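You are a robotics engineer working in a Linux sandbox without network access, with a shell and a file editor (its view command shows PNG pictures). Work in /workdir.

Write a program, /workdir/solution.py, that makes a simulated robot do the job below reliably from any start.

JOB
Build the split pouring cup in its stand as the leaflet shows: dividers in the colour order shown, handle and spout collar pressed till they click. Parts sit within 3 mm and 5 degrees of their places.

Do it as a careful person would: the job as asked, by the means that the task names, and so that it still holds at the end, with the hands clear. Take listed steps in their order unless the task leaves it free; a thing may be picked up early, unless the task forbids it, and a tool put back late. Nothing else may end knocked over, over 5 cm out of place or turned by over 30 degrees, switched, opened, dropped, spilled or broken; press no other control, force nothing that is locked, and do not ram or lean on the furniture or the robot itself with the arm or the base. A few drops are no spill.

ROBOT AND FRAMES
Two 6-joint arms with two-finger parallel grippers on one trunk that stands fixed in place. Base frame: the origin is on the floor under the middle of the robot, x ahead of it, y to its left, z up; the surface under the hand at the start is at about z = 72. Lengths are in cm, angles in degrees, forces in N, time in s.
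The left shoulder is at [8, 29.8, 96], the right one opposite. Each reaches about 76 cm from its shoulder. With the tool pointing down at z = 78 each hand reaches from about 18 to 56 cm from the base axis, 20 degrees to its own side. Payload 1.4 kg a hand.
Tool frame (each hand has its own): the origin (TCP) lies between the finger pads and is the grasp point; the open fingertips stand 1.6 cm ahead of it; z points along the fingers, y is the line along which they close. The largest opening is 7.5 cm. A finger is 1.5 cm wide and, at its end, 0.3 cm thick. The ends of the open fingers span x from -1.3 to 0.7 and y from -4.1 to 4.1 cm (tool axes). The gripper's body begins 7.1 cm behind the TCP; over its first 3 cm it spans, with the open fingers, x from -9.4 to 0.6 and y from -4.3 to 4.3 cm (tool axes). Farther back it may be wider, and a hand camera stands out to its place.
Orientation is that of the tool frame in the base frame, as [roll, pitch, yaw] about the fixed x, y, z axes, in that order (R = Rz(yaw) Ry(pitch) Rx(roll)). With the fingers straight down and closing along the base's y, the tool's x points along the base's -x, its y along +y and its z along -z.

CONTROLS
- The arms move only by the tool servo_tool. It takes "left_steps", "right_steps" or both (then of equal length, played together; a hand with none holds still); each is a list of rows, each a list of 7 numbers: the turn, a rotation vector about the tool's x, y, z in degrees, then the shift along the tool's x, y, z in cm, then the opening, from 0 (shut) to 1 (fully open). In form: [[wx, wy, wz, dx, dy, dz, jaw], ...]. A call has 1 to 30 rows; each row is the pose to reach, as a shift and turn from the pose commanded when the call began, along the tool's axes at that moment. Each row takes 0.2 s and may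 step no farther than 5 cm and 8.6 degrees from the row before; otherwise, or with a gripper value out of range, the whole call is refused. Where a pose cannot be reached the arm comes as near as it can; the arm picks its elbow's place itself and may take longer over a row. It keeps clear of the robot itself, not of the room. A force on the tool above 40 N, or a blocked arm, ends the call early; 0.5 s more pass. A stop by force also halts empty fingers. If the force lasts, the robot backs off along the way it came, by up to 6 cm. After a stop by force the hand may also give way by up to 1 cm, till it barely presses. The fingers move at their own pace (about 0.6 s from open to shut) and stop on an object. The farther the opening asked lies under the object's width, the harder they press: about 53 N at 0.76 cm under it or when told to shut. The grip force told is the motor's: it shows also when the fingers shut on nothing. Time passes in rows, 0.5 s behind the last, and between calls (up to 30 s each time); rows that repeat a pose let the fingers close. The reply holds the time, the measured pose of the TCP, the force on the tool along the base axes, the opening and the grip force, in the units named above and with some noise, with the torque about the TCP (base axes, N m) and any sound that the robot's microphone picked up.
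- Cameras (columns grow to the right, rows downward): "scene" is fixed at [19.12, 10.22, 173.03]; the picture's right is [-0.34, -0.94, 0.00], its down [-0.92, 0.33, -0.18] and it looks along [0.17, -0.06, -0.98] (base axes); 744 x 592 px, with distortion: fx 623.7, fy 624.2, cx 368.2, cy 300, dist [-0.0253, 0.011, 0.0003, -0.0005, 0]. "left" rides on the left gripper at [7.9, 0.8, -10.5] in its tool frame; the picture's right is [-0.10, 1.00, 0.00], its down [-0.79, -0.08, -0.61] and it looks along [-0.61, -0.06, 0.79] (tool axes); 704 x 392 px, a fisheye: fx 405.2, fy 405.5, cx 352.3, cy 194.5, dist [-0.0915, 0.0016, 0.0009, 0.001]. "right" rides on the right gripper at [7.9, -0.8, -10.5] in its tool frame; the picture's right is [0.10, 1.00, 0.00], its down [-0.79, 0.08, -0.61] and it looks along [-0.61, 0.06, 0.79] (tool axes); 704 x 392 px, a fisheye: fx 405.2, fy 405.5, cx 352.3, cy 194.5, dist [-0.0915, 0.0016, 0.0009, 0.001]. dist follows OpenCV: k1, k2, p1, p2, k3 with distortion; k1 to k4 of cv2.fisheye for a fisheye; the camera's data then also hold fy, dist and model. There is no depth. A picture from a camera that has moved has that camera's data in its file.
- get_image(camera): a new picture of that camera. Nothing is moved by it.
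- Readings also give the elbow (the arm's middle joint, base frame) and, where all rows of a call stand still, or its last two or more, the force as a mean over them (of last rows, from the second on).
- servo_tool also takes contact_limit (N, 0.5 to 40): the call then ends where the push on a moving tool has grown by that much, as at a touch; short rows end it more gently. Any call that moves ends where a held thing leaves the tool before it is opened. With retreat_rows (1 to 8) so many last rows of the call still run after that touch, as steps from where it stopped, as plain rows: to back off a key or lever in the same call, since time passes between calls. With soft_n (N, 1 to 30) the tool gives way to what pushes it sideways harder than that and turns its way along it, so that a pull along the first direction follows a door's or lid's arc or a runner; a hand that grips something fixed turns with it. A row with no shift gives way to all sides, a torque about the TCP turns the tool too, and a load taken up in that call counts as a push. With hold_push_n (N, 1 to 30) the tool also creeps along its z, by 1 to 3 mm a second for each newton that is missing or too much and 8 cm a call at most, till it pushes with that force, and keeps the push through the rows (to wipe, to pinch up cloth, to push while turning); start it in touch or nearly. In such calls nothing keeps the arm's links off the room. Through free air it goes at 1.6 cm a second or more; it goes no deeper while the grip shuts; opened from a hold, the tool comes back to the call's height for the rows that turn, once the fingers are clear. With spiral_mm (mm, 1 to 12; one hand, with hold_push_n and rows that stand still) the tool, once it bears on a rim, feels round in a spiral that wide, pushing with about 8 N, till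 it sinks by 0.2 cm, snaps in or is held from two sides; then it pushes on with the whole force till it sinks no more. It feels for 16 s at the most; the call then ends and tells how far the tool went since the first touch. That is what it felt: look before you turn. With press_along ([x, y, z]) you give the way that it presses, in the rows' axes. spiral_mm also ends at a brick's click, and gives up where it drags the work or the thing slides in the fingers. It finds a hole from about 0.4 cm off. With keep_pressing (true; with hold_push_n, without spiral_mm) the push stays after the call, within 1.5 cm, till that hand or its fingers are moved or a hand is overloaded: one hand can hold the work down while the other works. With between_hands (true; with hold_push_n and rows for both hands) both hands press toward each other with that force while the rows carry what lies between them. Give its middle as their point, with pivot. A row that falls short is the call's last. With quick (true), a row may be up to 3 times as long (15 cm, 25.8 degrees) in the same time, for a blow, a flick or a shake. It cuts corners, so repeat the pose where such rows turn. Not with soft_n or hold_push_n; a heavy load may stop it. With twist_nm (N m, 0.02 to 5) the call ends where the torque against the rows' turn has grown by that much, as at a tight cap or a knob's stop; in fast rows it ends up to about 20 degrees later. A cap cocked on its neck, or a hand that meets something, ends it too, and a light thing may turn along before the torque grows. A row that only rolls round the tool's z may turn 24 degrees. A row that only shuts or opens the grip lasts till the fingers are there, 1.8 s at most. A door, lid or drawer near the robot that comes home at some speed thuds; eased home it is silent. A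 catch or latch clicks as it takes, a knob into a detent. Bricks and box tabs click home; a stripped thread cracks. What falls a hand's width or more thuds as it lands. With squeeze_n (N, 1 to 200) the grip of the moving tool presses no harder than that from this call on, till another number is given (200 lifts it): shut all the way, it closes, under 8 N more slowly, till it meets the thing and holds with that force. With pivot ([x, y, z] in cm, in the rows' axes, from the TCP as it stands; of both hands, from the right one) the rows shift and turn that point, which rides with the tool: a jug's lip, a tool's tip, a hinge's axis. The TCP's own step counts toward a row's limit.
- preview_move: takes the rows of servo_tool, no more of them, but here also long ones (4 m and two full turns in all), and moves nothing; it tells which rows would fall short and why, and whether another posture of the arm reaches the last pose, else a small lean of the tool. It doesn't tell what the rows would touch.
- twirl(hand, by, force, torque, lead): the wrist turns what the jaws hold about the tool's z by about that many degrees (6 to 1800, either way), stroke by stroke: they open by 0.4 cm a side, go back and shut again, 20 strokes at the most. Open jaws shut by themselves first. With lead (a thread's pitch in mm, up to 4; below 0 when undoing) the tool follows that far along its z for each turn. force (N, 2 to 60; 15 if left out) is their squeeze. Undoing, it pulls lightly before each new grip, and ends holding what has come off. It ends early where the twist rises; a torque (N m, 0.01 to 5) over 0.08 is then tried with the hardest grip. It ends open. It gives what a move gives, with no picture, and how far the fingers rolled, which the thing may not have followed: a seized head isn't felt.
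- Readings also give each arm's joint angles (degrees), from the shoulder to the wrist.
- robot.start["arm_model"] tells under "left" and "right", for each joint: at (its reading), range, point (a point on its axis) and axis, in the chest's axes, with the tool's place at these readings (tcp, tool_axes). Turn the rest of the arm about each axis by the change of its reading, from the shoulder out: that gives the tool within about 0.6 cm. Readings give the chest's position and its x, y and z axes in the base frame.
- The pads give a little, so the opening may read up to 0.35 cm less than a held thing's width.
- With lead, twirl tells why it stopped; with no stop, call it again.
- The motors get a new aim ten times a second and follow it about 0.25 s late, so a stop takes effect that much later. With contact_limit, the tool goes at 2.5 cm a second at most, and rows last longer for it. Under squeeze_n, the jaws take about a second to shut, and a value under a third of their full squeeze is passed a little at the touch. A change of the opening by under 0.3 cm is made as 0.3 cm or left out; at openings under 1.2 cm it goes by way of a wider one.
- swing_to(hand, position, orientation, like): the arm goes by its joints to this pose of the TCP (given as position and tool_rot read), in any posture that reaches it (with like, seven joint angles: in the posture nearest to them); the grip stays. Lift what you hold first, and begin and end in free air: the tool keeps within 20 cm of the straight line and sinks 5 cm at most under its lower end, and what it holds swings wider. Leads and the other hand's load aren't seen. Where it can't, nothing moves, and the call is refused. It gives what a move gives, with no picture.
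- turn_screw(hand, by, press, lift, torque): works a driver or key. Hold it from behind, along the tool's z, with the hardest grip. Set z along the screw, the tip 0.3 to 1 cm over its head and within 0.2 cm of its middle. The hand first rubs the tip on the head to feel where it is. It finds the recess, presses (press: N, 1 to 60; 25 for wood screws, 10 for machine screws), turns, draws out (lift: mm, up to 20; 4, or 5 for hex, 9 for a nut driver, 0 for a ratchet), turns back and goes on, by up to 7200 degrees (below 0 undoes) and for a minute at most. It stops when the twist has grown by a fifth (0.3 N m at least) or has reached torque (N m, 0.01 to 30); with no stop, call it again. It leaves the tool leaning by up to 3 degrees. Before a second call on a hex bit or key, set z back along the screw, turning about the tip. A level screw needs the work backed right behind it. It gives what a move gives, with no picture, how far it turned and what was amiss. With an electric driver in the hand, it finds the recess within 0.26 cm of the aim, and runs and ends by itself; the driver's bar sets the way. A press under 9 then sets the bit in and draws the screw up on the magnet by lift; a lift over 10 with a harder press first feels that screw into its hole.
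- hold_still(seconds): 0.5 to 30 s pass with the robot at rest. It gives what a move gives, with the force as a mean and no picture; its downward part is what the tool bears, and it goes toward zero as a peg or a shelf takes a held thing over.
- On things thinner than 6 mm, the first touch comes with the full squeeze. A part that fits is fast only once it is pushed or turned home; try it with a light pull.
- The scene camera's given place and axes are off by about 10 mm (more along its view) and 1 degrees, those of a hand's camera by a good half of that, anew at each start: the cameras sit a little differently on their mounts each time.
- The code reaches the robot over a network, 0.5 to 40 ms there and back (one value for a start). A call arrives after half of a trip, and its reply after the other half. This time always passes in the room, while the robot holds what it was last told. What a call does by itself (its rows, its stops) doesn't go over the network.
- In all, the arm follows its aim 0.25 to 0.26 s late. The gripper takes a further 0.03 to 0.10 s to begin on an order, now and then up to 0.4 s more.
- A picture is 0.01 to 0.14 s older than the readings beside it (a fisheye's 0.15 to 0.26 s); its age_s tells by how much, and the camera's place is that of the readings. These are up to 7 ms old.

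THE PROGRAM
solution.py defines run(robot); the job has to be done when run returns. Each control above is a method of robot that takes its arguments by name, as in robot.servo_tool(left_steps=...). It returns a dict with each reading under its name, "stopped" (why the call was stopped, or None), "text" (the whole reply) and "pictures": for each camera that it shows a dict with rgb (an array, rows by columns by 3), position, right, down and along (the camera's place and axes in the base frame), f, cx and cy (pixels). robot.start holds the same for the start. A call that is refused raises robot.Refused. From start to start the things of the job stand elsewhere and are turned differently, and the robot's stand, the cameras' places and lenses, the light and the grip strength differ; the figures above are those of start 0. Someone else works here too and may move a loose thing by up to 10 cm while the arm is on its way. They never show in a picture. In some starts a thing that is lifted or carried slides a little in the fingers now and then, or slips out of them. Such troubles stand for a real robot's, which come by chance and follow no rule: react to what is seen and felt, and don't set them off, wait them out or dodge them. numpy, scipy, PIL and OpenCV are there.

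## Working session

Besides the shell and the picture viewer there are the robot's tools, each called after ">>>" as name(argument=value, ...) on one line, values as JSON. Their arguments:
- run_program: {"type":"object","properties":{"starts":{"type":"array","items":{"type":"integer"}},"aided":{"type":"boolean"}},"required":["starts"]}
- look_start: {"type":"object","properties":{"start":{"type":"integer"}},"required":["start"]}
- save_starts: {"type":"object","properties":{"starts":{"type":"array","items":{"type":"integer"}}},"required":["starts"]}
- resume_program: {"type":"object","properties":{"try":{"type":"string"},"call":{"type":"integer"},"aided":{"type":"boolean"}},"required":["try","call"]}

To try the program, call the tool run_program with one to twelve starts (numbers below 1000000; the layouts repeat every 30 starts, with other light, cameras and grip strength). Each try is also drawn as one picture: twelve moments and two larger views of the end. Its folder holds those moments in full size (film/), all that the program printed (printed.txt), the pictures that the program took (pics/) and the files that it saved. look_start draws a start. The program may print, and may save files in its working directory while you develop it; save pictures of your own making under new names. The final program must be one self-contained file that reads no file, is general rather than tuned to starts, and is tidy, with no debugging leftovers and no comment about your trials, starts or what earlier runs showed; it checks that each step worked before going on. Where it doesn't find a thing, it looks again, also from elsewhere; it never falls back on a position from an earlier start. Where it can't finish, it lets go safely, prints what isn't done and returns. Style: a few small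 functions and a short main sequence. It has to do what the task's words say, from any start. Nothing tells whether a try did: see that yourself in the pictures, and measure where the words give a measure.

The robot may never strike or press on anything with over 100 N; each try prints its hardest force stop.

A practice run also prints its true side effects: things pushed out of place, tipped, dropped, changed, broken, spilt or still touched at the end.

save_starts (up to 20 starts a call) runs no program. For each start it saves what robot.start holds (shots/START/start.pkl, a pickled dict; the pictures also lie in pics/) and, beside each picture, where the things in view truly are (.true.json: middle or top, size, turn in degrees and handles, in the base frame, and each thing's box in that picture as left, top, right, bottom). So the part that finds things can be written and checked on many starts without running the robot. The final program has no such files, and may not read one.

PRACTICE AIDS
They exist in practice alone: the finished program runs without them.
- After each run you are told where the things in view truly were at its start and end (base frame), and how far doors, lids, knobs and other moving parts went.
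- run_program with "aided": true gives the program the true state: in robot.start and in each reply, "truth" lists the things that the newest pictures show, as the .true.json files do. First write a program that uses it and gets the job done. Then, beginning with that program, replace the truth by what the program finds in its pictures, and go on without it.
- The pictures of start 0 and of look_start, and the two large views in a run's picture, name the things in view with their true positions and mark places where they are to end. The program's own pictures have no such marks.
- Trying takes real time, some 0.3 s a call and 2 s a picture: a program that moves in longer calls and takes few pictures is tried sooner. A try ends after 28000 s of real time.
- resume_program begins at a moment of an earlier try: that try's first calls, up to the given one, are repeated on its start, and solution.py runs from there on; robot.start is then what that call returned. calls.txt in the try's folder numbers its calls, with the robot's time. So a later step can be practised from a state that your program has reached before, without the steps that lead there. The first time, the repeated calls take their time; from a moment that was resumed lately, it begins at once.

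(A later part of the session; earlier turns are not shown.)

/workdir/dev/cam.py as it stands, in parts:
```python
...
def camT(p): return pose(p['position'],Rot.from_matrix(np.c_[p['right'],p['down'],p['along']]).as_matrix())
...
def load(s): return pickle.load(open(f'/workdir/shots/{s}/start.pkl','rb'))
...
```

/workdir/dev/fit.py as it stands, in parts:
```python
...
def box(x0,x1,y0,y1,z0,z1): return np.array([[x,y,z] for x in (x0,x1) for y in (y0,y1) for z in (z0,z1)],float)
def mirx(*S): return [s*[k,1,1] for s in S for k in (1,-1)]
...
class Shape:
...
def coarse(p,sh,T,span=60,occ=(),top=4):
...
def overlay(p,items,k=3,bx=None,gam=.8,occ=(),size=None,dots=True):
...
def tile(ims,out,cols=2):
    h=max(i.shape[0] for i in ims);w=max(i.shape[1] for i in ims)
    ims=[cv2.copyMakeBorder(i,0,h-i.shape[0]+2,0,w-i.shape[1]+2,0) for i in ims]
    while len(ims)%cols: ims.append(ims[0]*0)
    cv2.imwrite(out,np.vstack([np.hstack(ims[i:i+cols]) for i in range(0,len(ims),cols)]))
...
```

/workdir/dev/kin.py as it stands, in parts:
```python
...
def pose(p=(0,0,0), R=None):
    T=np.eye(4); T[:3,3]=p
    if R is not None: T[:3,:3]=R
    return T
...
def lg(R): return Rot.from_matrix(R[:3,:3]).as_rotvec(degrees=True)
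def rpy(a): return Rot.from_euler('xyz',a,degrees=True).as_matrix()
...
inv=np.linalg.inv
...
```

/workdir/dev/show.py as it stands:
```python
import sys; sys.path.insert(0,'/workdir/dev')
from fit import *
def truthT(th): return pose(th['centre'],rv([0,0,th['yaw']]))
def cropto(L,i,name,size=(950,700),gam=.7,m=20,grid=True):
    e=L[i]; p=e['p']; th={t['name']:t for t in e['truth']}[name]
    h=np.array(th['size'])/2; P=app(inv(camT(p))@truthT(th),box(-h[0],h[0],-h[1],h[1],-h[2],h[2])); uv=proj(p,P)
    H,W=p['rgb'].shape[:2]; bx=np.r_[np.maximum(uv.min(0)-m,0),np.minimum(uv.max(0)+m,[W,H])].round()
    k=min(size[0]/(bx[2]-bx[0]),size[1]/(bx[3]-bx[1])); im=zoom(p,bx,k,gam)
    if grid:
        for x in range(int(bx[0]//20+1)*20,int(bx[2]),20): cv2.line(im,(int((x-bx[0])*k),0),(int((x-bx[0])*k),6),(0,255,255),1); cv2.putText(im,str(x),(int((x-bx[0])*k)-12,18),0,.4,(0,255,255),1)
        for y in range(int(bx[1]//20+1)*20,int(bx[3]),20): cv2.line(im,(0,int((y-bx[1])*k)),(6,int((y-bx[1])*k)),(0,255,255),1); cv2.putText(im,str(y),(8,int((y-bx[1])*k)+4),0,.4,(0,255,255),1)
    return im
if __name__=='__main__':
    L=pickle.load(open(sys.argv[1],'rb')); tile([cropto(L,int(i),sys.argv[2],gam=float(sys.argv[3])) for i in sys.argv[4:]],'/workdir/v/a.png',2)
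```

View /workdir/v/b.png

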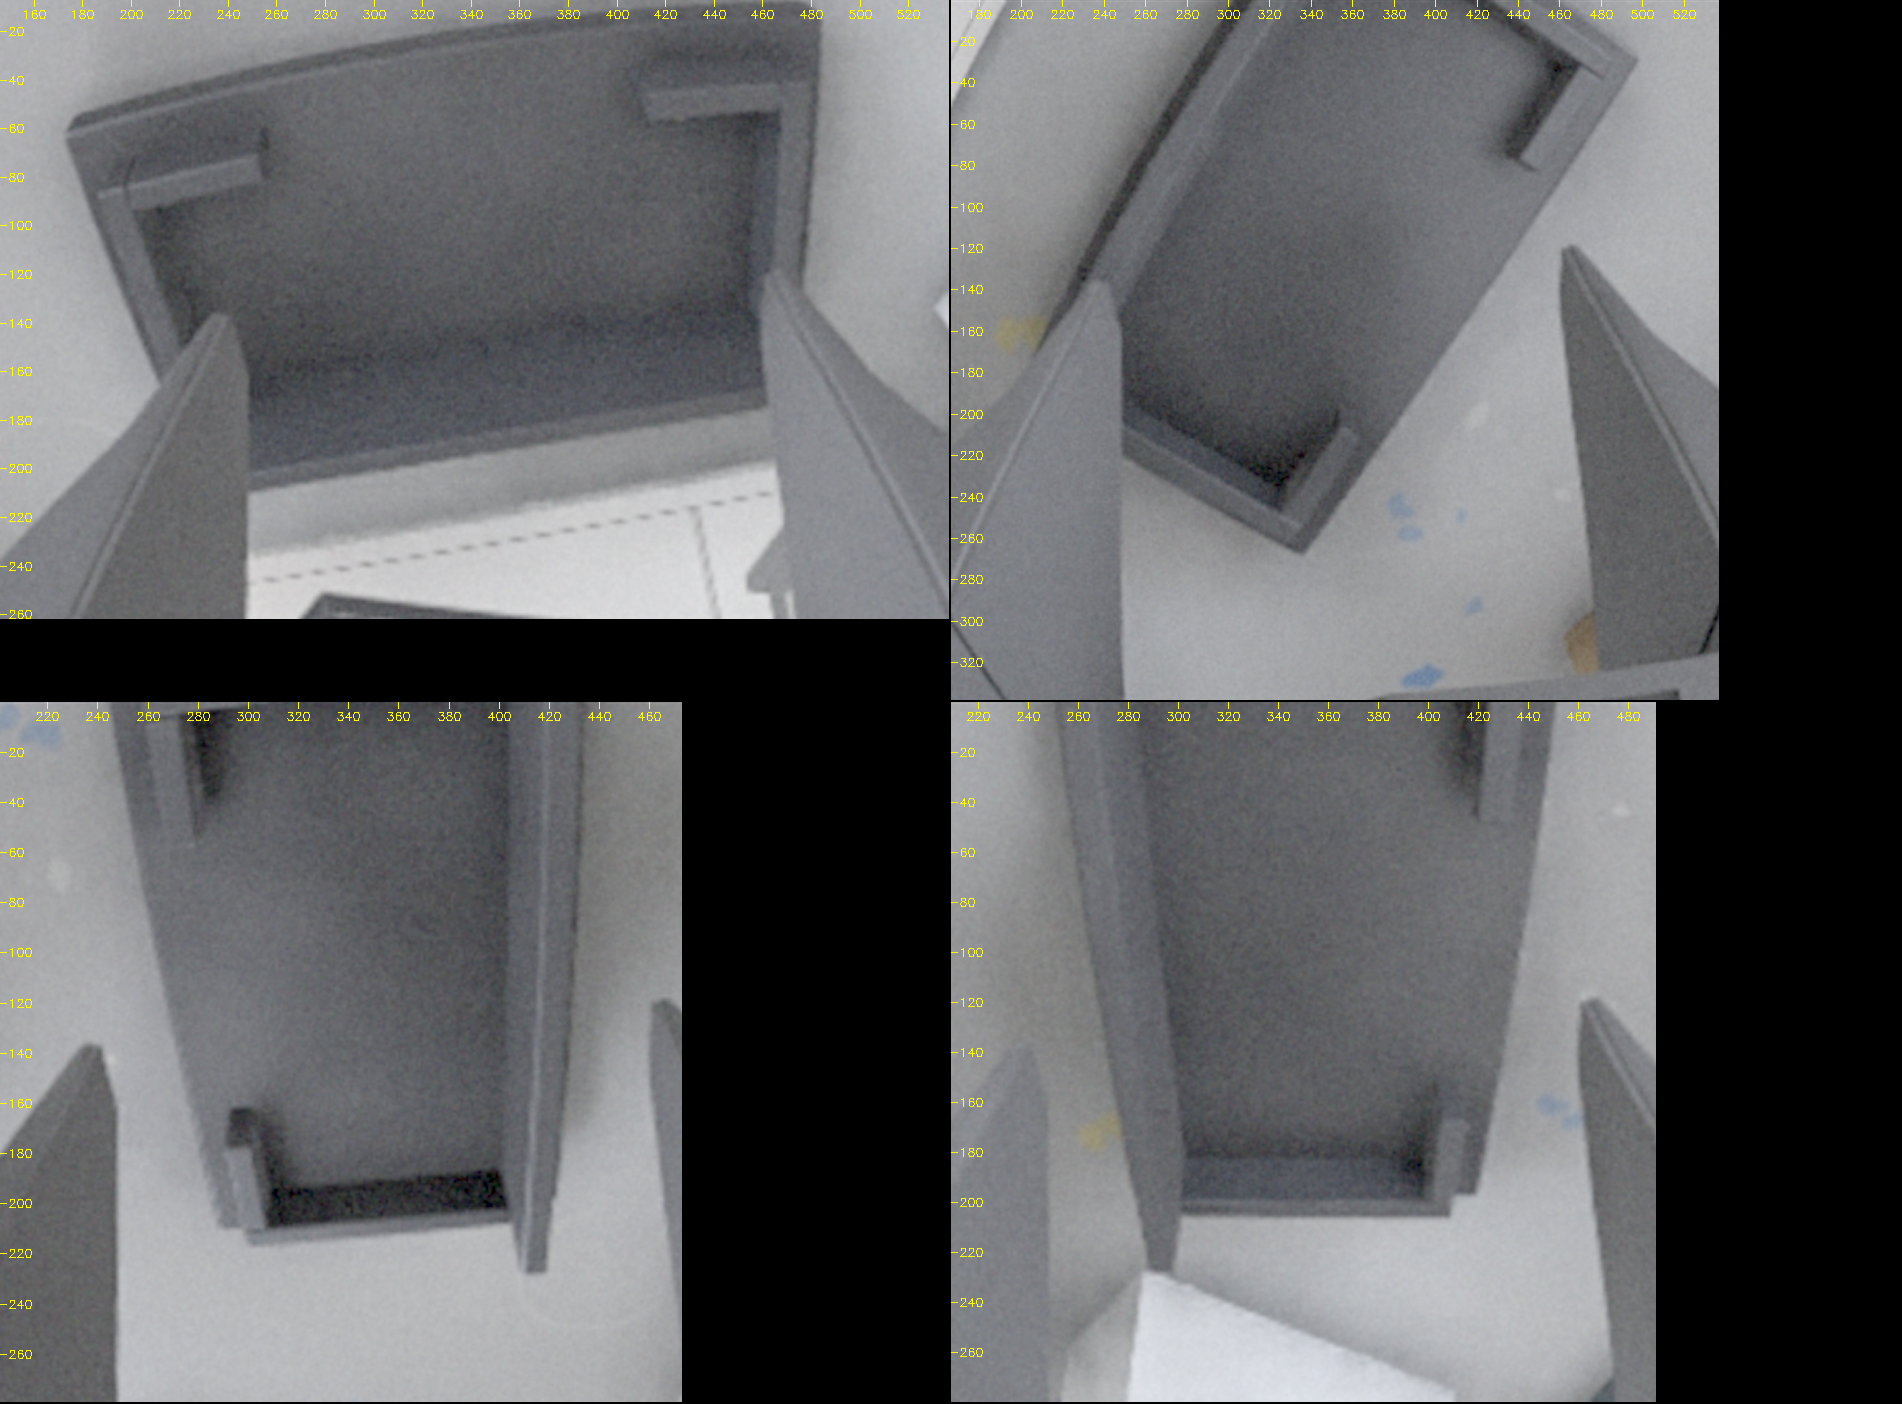

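View /workdir/v/a.png

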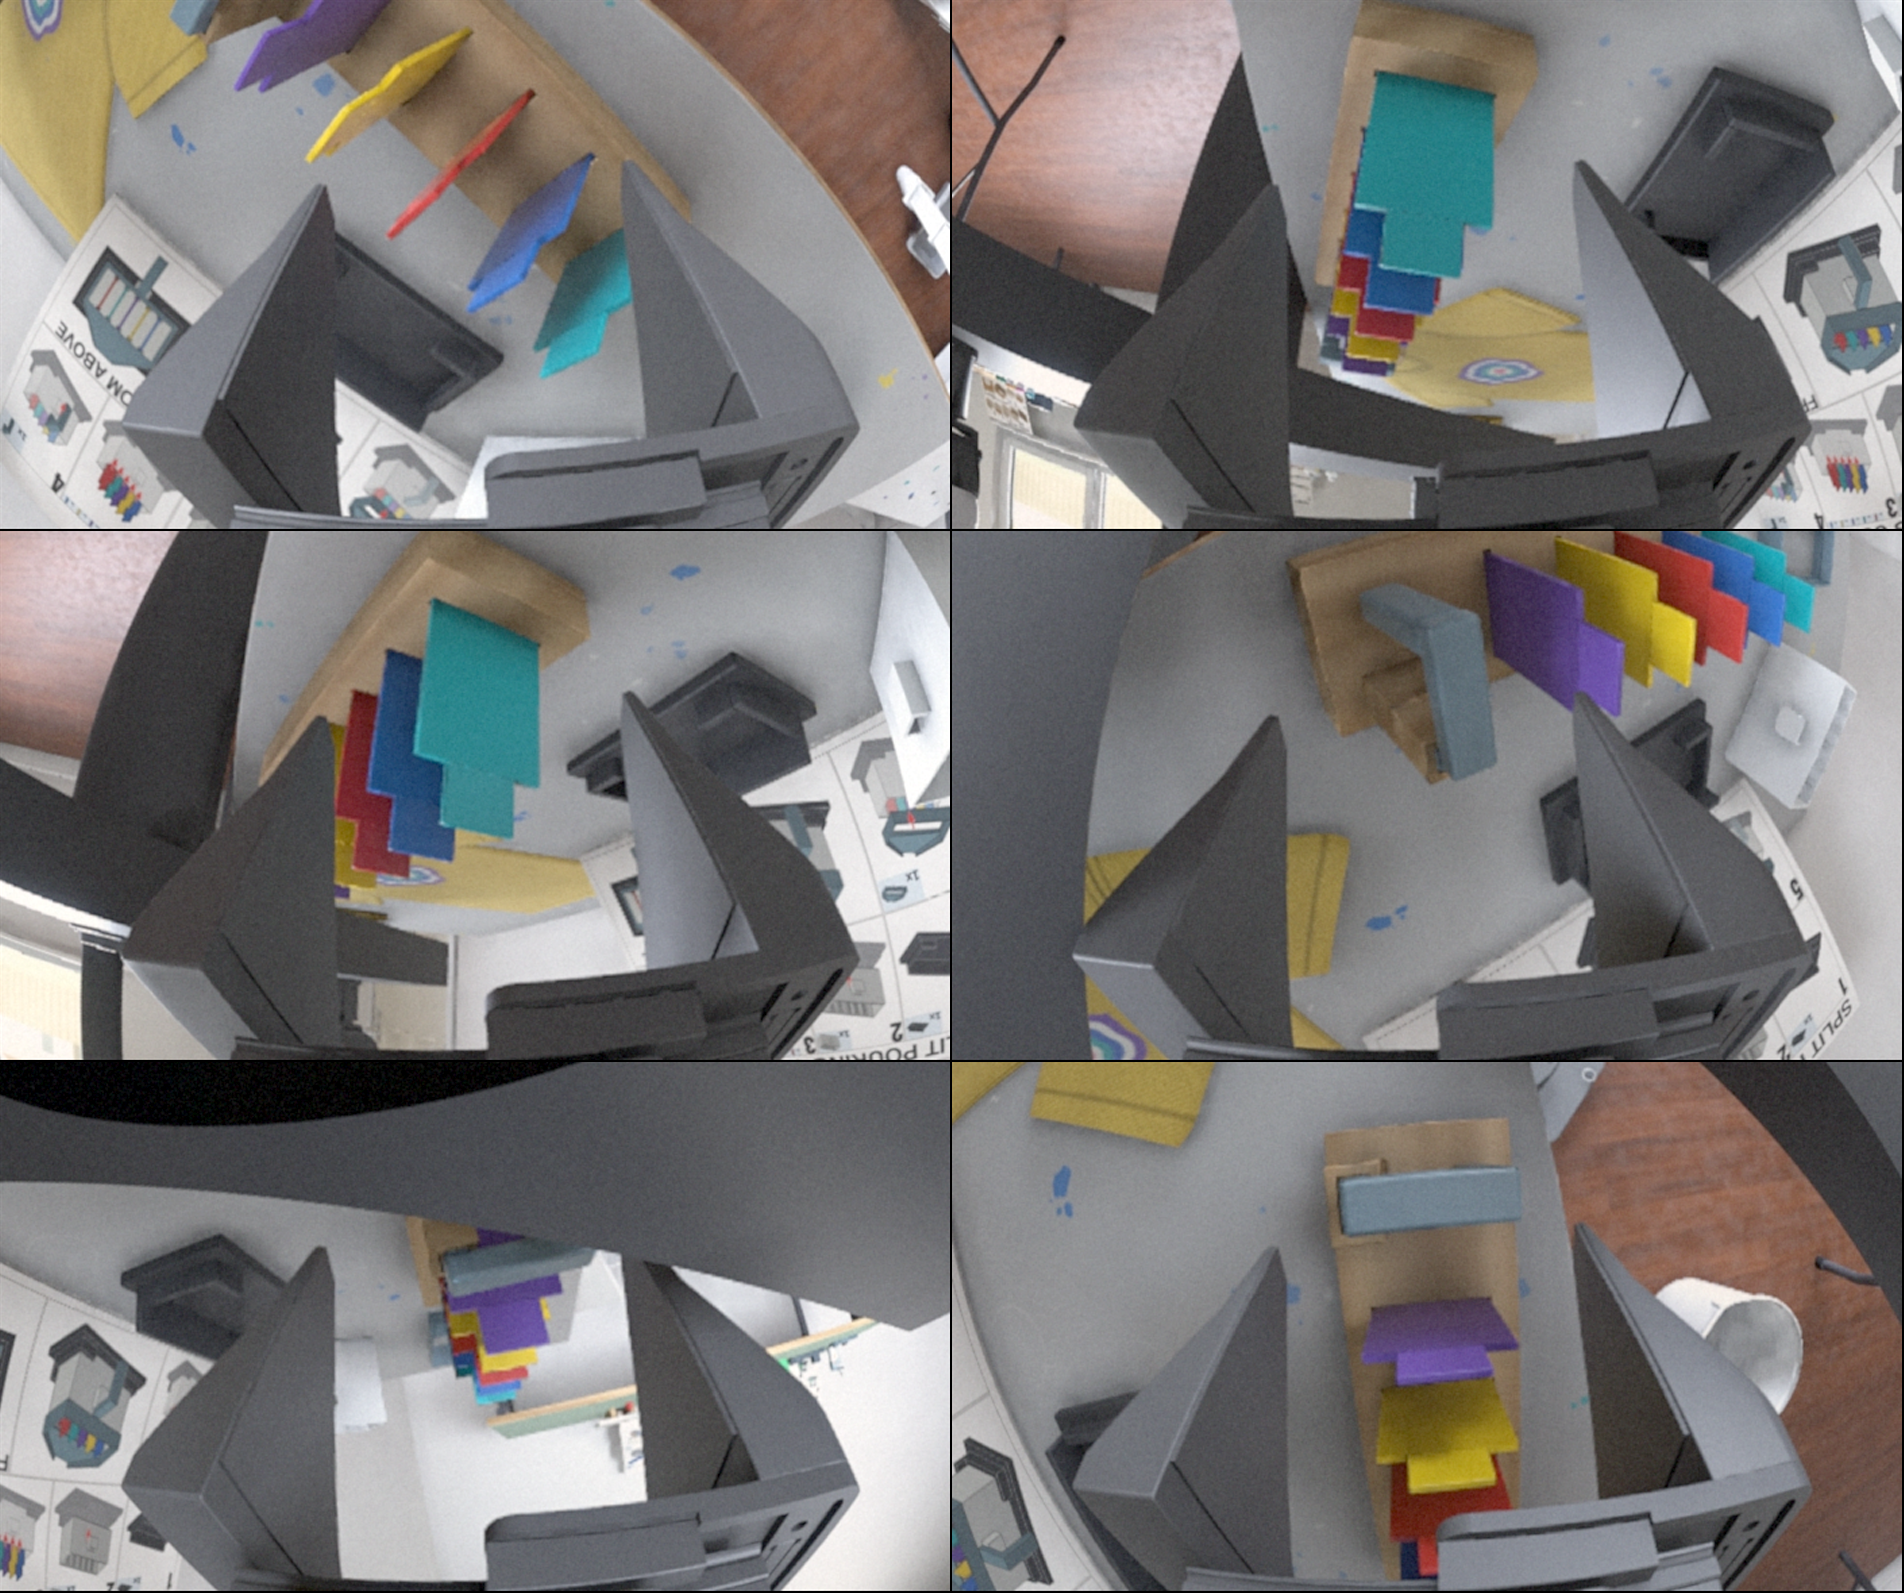

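```bash
cd /workdir; cat > dev/m_stand.py <<'E'
import sys; sys.path.insert(0,'dev')
from show import *
L=pickle.load(open('runs/006_start26/log_left.pkl','rb'))
def make(a=7.6,b=4.3,h=.6,ia=6.2,oa=6.8,ib=2.9,ob=3.5,hs=2.2,hb=4.2,lx=3.9,ibb=2.9,obb=3.5,ab=6.8):
    return [box(-a,a,-b,b,0,h),box(-ab,ab,ibb,obb,h,hb)]+mirx(box(ia,oa,-ob,ibb,h,hs),box(lx,ia,-ob,-ib,h,hs))
par=dict(a=7.6,b=4.3,h=.6,ia=6.2,oa=6.8,ib=2.9,ob=3.5,hs=2.2,hb=4.2,lx=3.9,ibb=2.9,obb=3.5,ab=6.8)
sh=Shape(make(**par)); V=[]
for i in (9,10,11,12,15,17,14):
    p=L[i]['p']; th={t['name']:t for t in L[9]['truth']}['cup stand']; T=inv(camT(p))@truthT(th)@pose([0,0,-2.1])
    T,s=coarse(p,sh,T); print(i,s); V.append([p,T])
pickle.dump(V,open('v/stand_views.pkl','wb'))
tile([overlay(p,[(sh,T)],size=(630,480),gam=.5) for p,T in V],'v/a.png',3)
E
time python3 dev/m_stand.py
```

```text
9 0.3848808434806896
10 0.46317463442999646
11 0.5408767036902372
12 0.5261454998549306
15 0.36183656435413913
17 0.3097030083720116
14 0.4377513039427848
real	0m2.687s
user	0m2.529s
sys	0m0.290s
```

View /workdir/v/a.png

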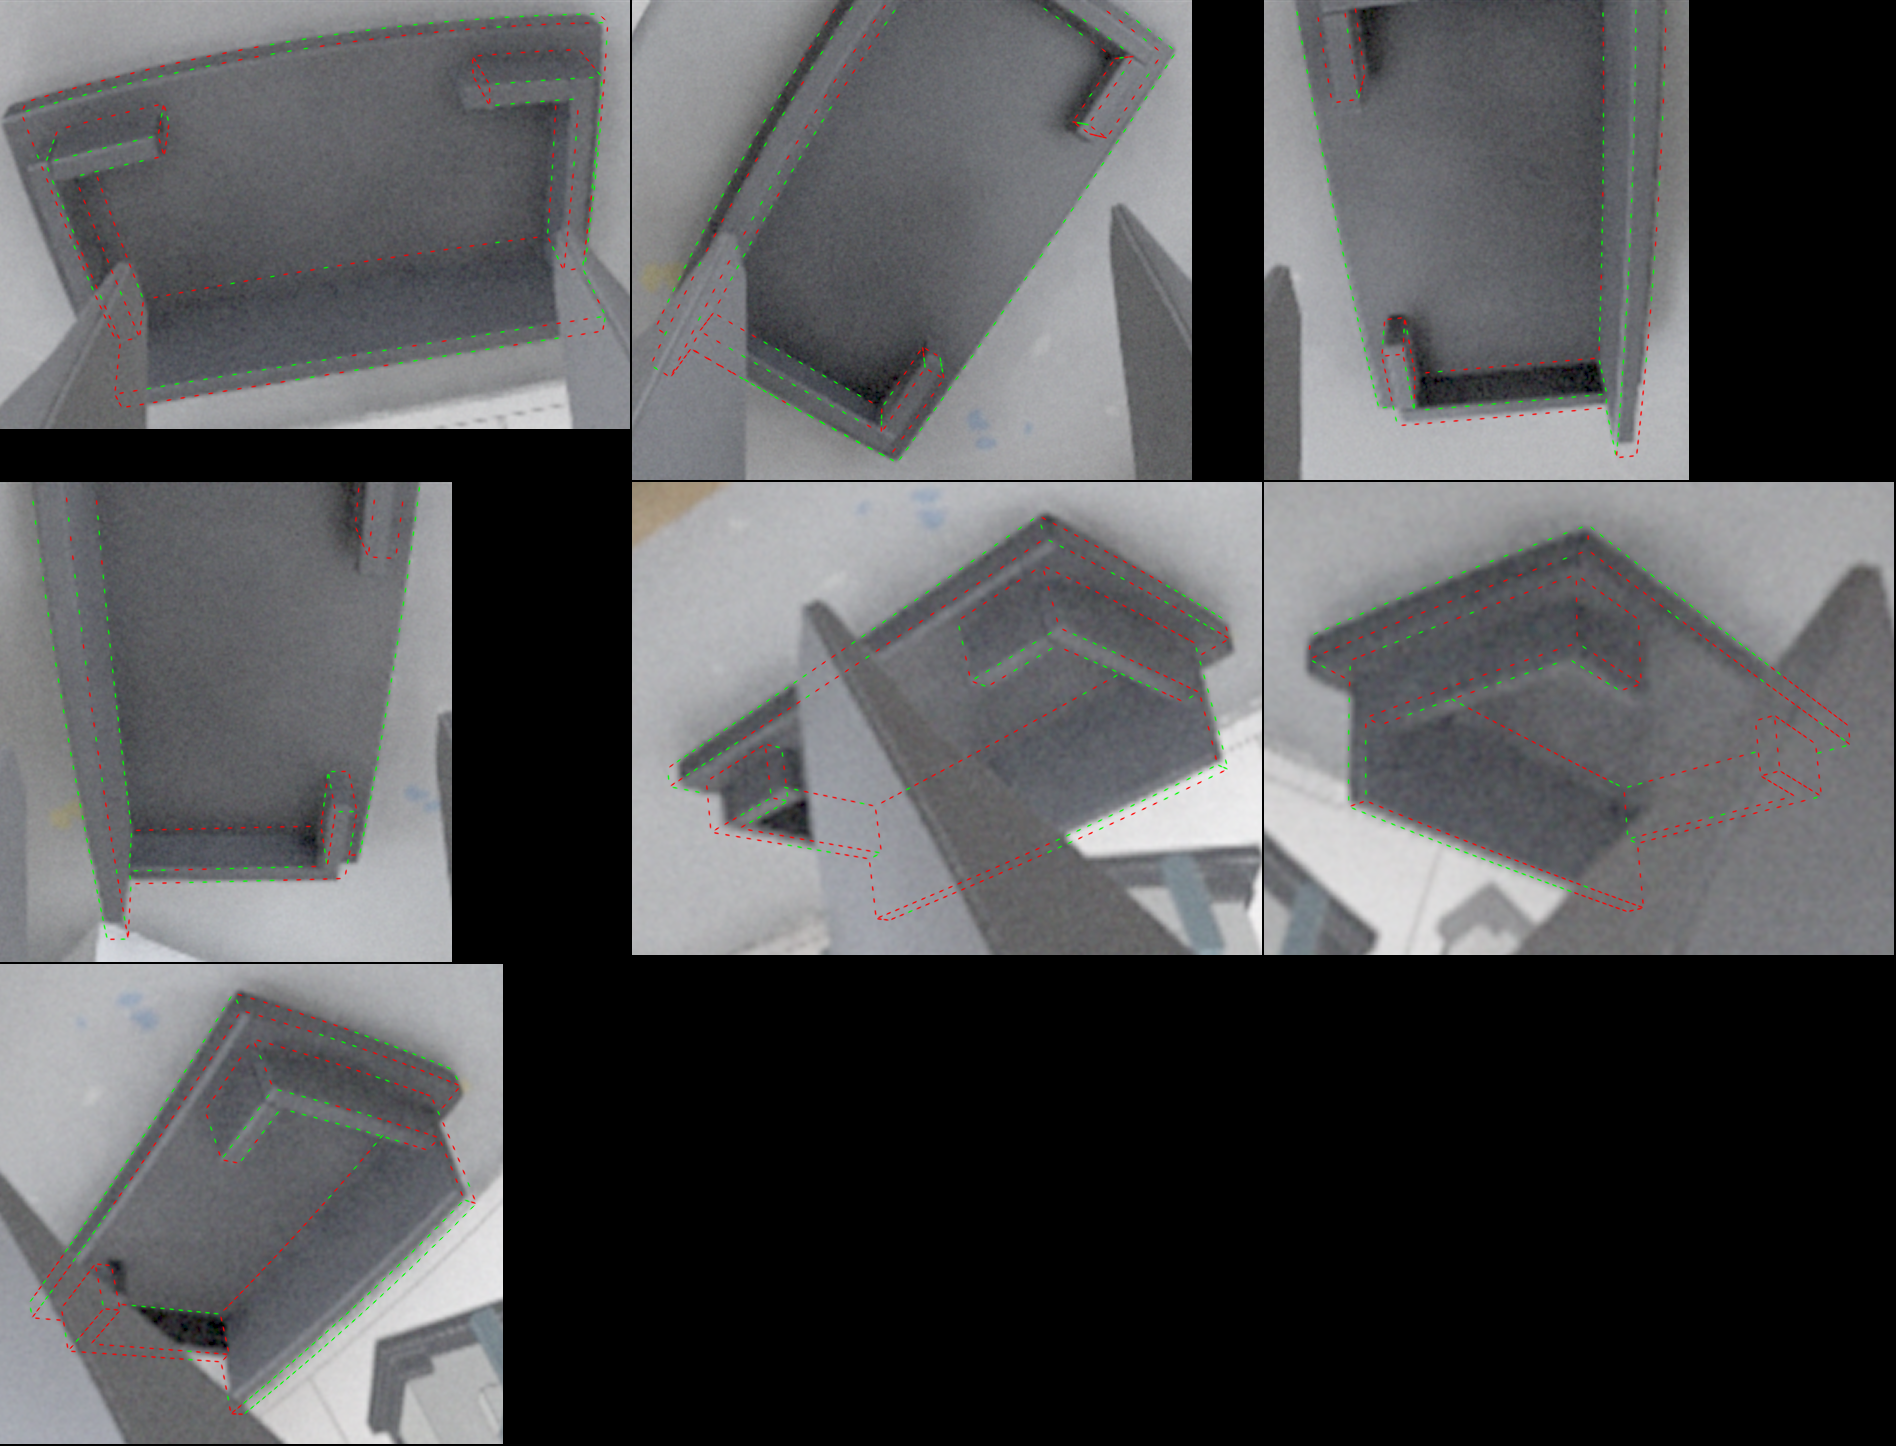

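```bash
cd /workdir; cat dev/m_fing.py; python3 - <<'E'
import pickle,sys; sys.path.insert(0,'dev')
from cam import *
par,poses=pickle.load(open('v/fposes.pkl','rb')); print({k:round(float(v),2) for k,v in par.items()})
for s in (0,1,2,3,26):
    st=load(s)
    for h in ('left','right'):
        p=st['pictures'][h]; T=pose(st[h+'_position'],rpy(st[h+'_tool_rot'])); X=inv(T)@camT(p); print(s,h,X[:3,3].round(2),lg(X).round(1),p['f'],p['cx'],p['cy'],p['dist'],p['rgb'].shape, st[h+'_width'])
print(st.keys(), p.keys())
E
```

```text
import sys; sys.path.insert(0,'dev')
from fit import *
LL=pickle.load(open('runs/008_start26/log_left.pkl','rb')); LR=pickle.load(open('runs/008_start26/log_right.pkl','rb'))
Z=[1.6,0.5,-1.2,-2.8,-4.0,-4.8,-5.5]
par={}
for k,(xb,yo) in enumerate([(-.4,.25),(-1.25,.55),(-2.6,1.0),(-4.4,1.7),(-6.5,2.15),(-9.2,2.35),(-9.3,2.4)]): par[f'xb{k}']=xb; par[f'yo{k}']=yo
par.update(xf0=.55,xf1=.55,yi0=0,yi1=.25,z6=-5.5,z5=-4.8)
def finger(par):
    Zs=Z[:5]+[par['z5'],par['z6']]; S=[]
    for k,z in enumerate(Zs):
        u=(1.6-z)/7.1; xf=par['xf0']+u*(par['xf1']-par['xf0']); yi=par['yi0']+u*(par['yi1']-par['yi0'])
        S.append([[x,y,z] for x in (xf,par[f'xb{k}']) for y in (yi,par[f'yo{k}'])])
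    return [np.array(a+b) for a,b in zip(S,S[1:])]
def fingers(par,w): return miry(*[s+[0,w/2,0] for s in finger(par)])
views=[]  # picture, width, pose group
poses={}
for h,L in (('left',LL),('right',LR)):
    for l in L:
        if l['tag']=='own': views.append((l['p'],l['r'][h+'_width'],h)); poses[h]=inv(camT(l['p']))@l['T']
for k,l in enumerate(LR):
    if l['tag']=='side': views.append((l['p'],l['r']['left_width'],k)); poses[k]=inv(camT(l['p']))@l['TL']
if __name__=='__main__':
    print([v[1] for v in views])
    for g in poses:
        p,w,_=[v for v in views if v[2]==g][0]; sh=Shape(fingers(par,w)); T0=poses[g]; poses[g],s=coarse(p,sh,T0,span=50,top=8); print(g,s,inv(poses[g])[:3,3],lg(inv(poses[g])@T0))
    tile([overlay(p,[(Shape(fingers(par,w),.2),poses[g])],size=(640,400),gam=.7) for p,w,g in [views[i] for i in (0,3,4,8,9,10,11,12,13)]],'v/a.png',3)
    pickle.dump(poses,open('v/fposes.pkl','wb'))
{'xb0': 0.4, 'yo0': 0.29, 'xb1': -0.74, 'yo1': 0.47, 'xb2': -2.29, 'yo2': 0.81, 'xb3': -3.69, 'yo3': 1.52, 'xb4': -5.17, 'yo4': 2.03, 'xb5': -7.48, 'yo5': 2.37, 'xb6': -8.42, 'yo6': 2.43, 'xf0': 1.5, 'xf1': 1.37, 'yi0': -0.05, 'yi1': 0.3, 'z6': -6.2, 'z5': -4.8}
0 left [  7.94   0.78 -10.5 ] [-28.3 -31.3  91.8] 405.2 352.3 194.5 [-0.0915  0.0016  0.0009  0.001 ] (392, 704, 3) 7.49
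0 right [  8.05  -0.79 -10.51] [-30.5 -27.7  81.1] 405.2 352.3 194.5 [-0.0915  0.0016  0.0009  0.001 ] (392, 704, 3) 7.49
1 left [  8.05   0.73 -10.38] [-28.5 -31.3  91.7] 405.2 352.3 194.5 [-0.0915  0.0016  0.0009  0.001 ] (392, 704, 3) 7.49
1 right [  8.05  -0.8  -10.49] [-30.5 -27.7  81. ] 405.2 352.3 194.5 [-0.0915  0.0016  0.0009  0.001 ] (392, 704, 3) 7.49
2 left [  7.95   0.76 -10.48] [-28.6 -31.4  91.8] 405.2 352.3 194.5 [-0.0915  0.0016  0.0009  0.001 ] (392, 704, 3) 7.49
2 right [  8.03  -0.76 -10.47] [-30.7 -27.7  81. ] 405.2 352.3 194.5 [-0.0915  0.0016  0.0009  0.001 ] (392, 704, 3) 7.49
3 left [  7.87   0.82 -10.48] [-28.5 -31.4  91.8] 405.2 352.3 194.5 [-0.0915  0.0016  0.0009  0.001 ] (392, 704, 3) 7.5
3 right [  7.94  -0.9  -10.47] [-30.7 -27.7  81.1] 405.2 352.3 194.5 [-0.0915  0.0016  0.0009  0.001 ] (392, 704, 3) 7.5
26 left [  8.16   0.75 -10.31] [-28.4 -31.4  91.7] 405.2 352.3 194.5 [-0.0915  0.0016  0.0009  0.001 ] (392, 704, 3) 7.5
26 right [  8.01  -0.83 -10.49] [-30.5 -27.7  81. ] 405.2 352.3 194.5 [-0.0915  0.0016  0.0009  0.001 ] (392, 704, 3) 7.5
dict_keys(['stopped', 'text', 't', 'left_position', 'left_tool_rot', 'left_contact_force', 'left_ft_torque', 'left_width', 'left_grip_force', 'left_joint angles', 'left_elbow', 'right_position', 'right_tool_rot', 'right_contact_force', 'right_ft_torque', 'right_width', 'right_grip_force', 'right_joint angles', 'right_elbow', 'chest position', 'chest axes', 'pictures', 'arm_model']) dict_keys(['position', 'right', 'down', 'along', 'f', 'cx', 'cy', 'fy', 'dist', 'model', 'age_s', 'rgb'])
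```

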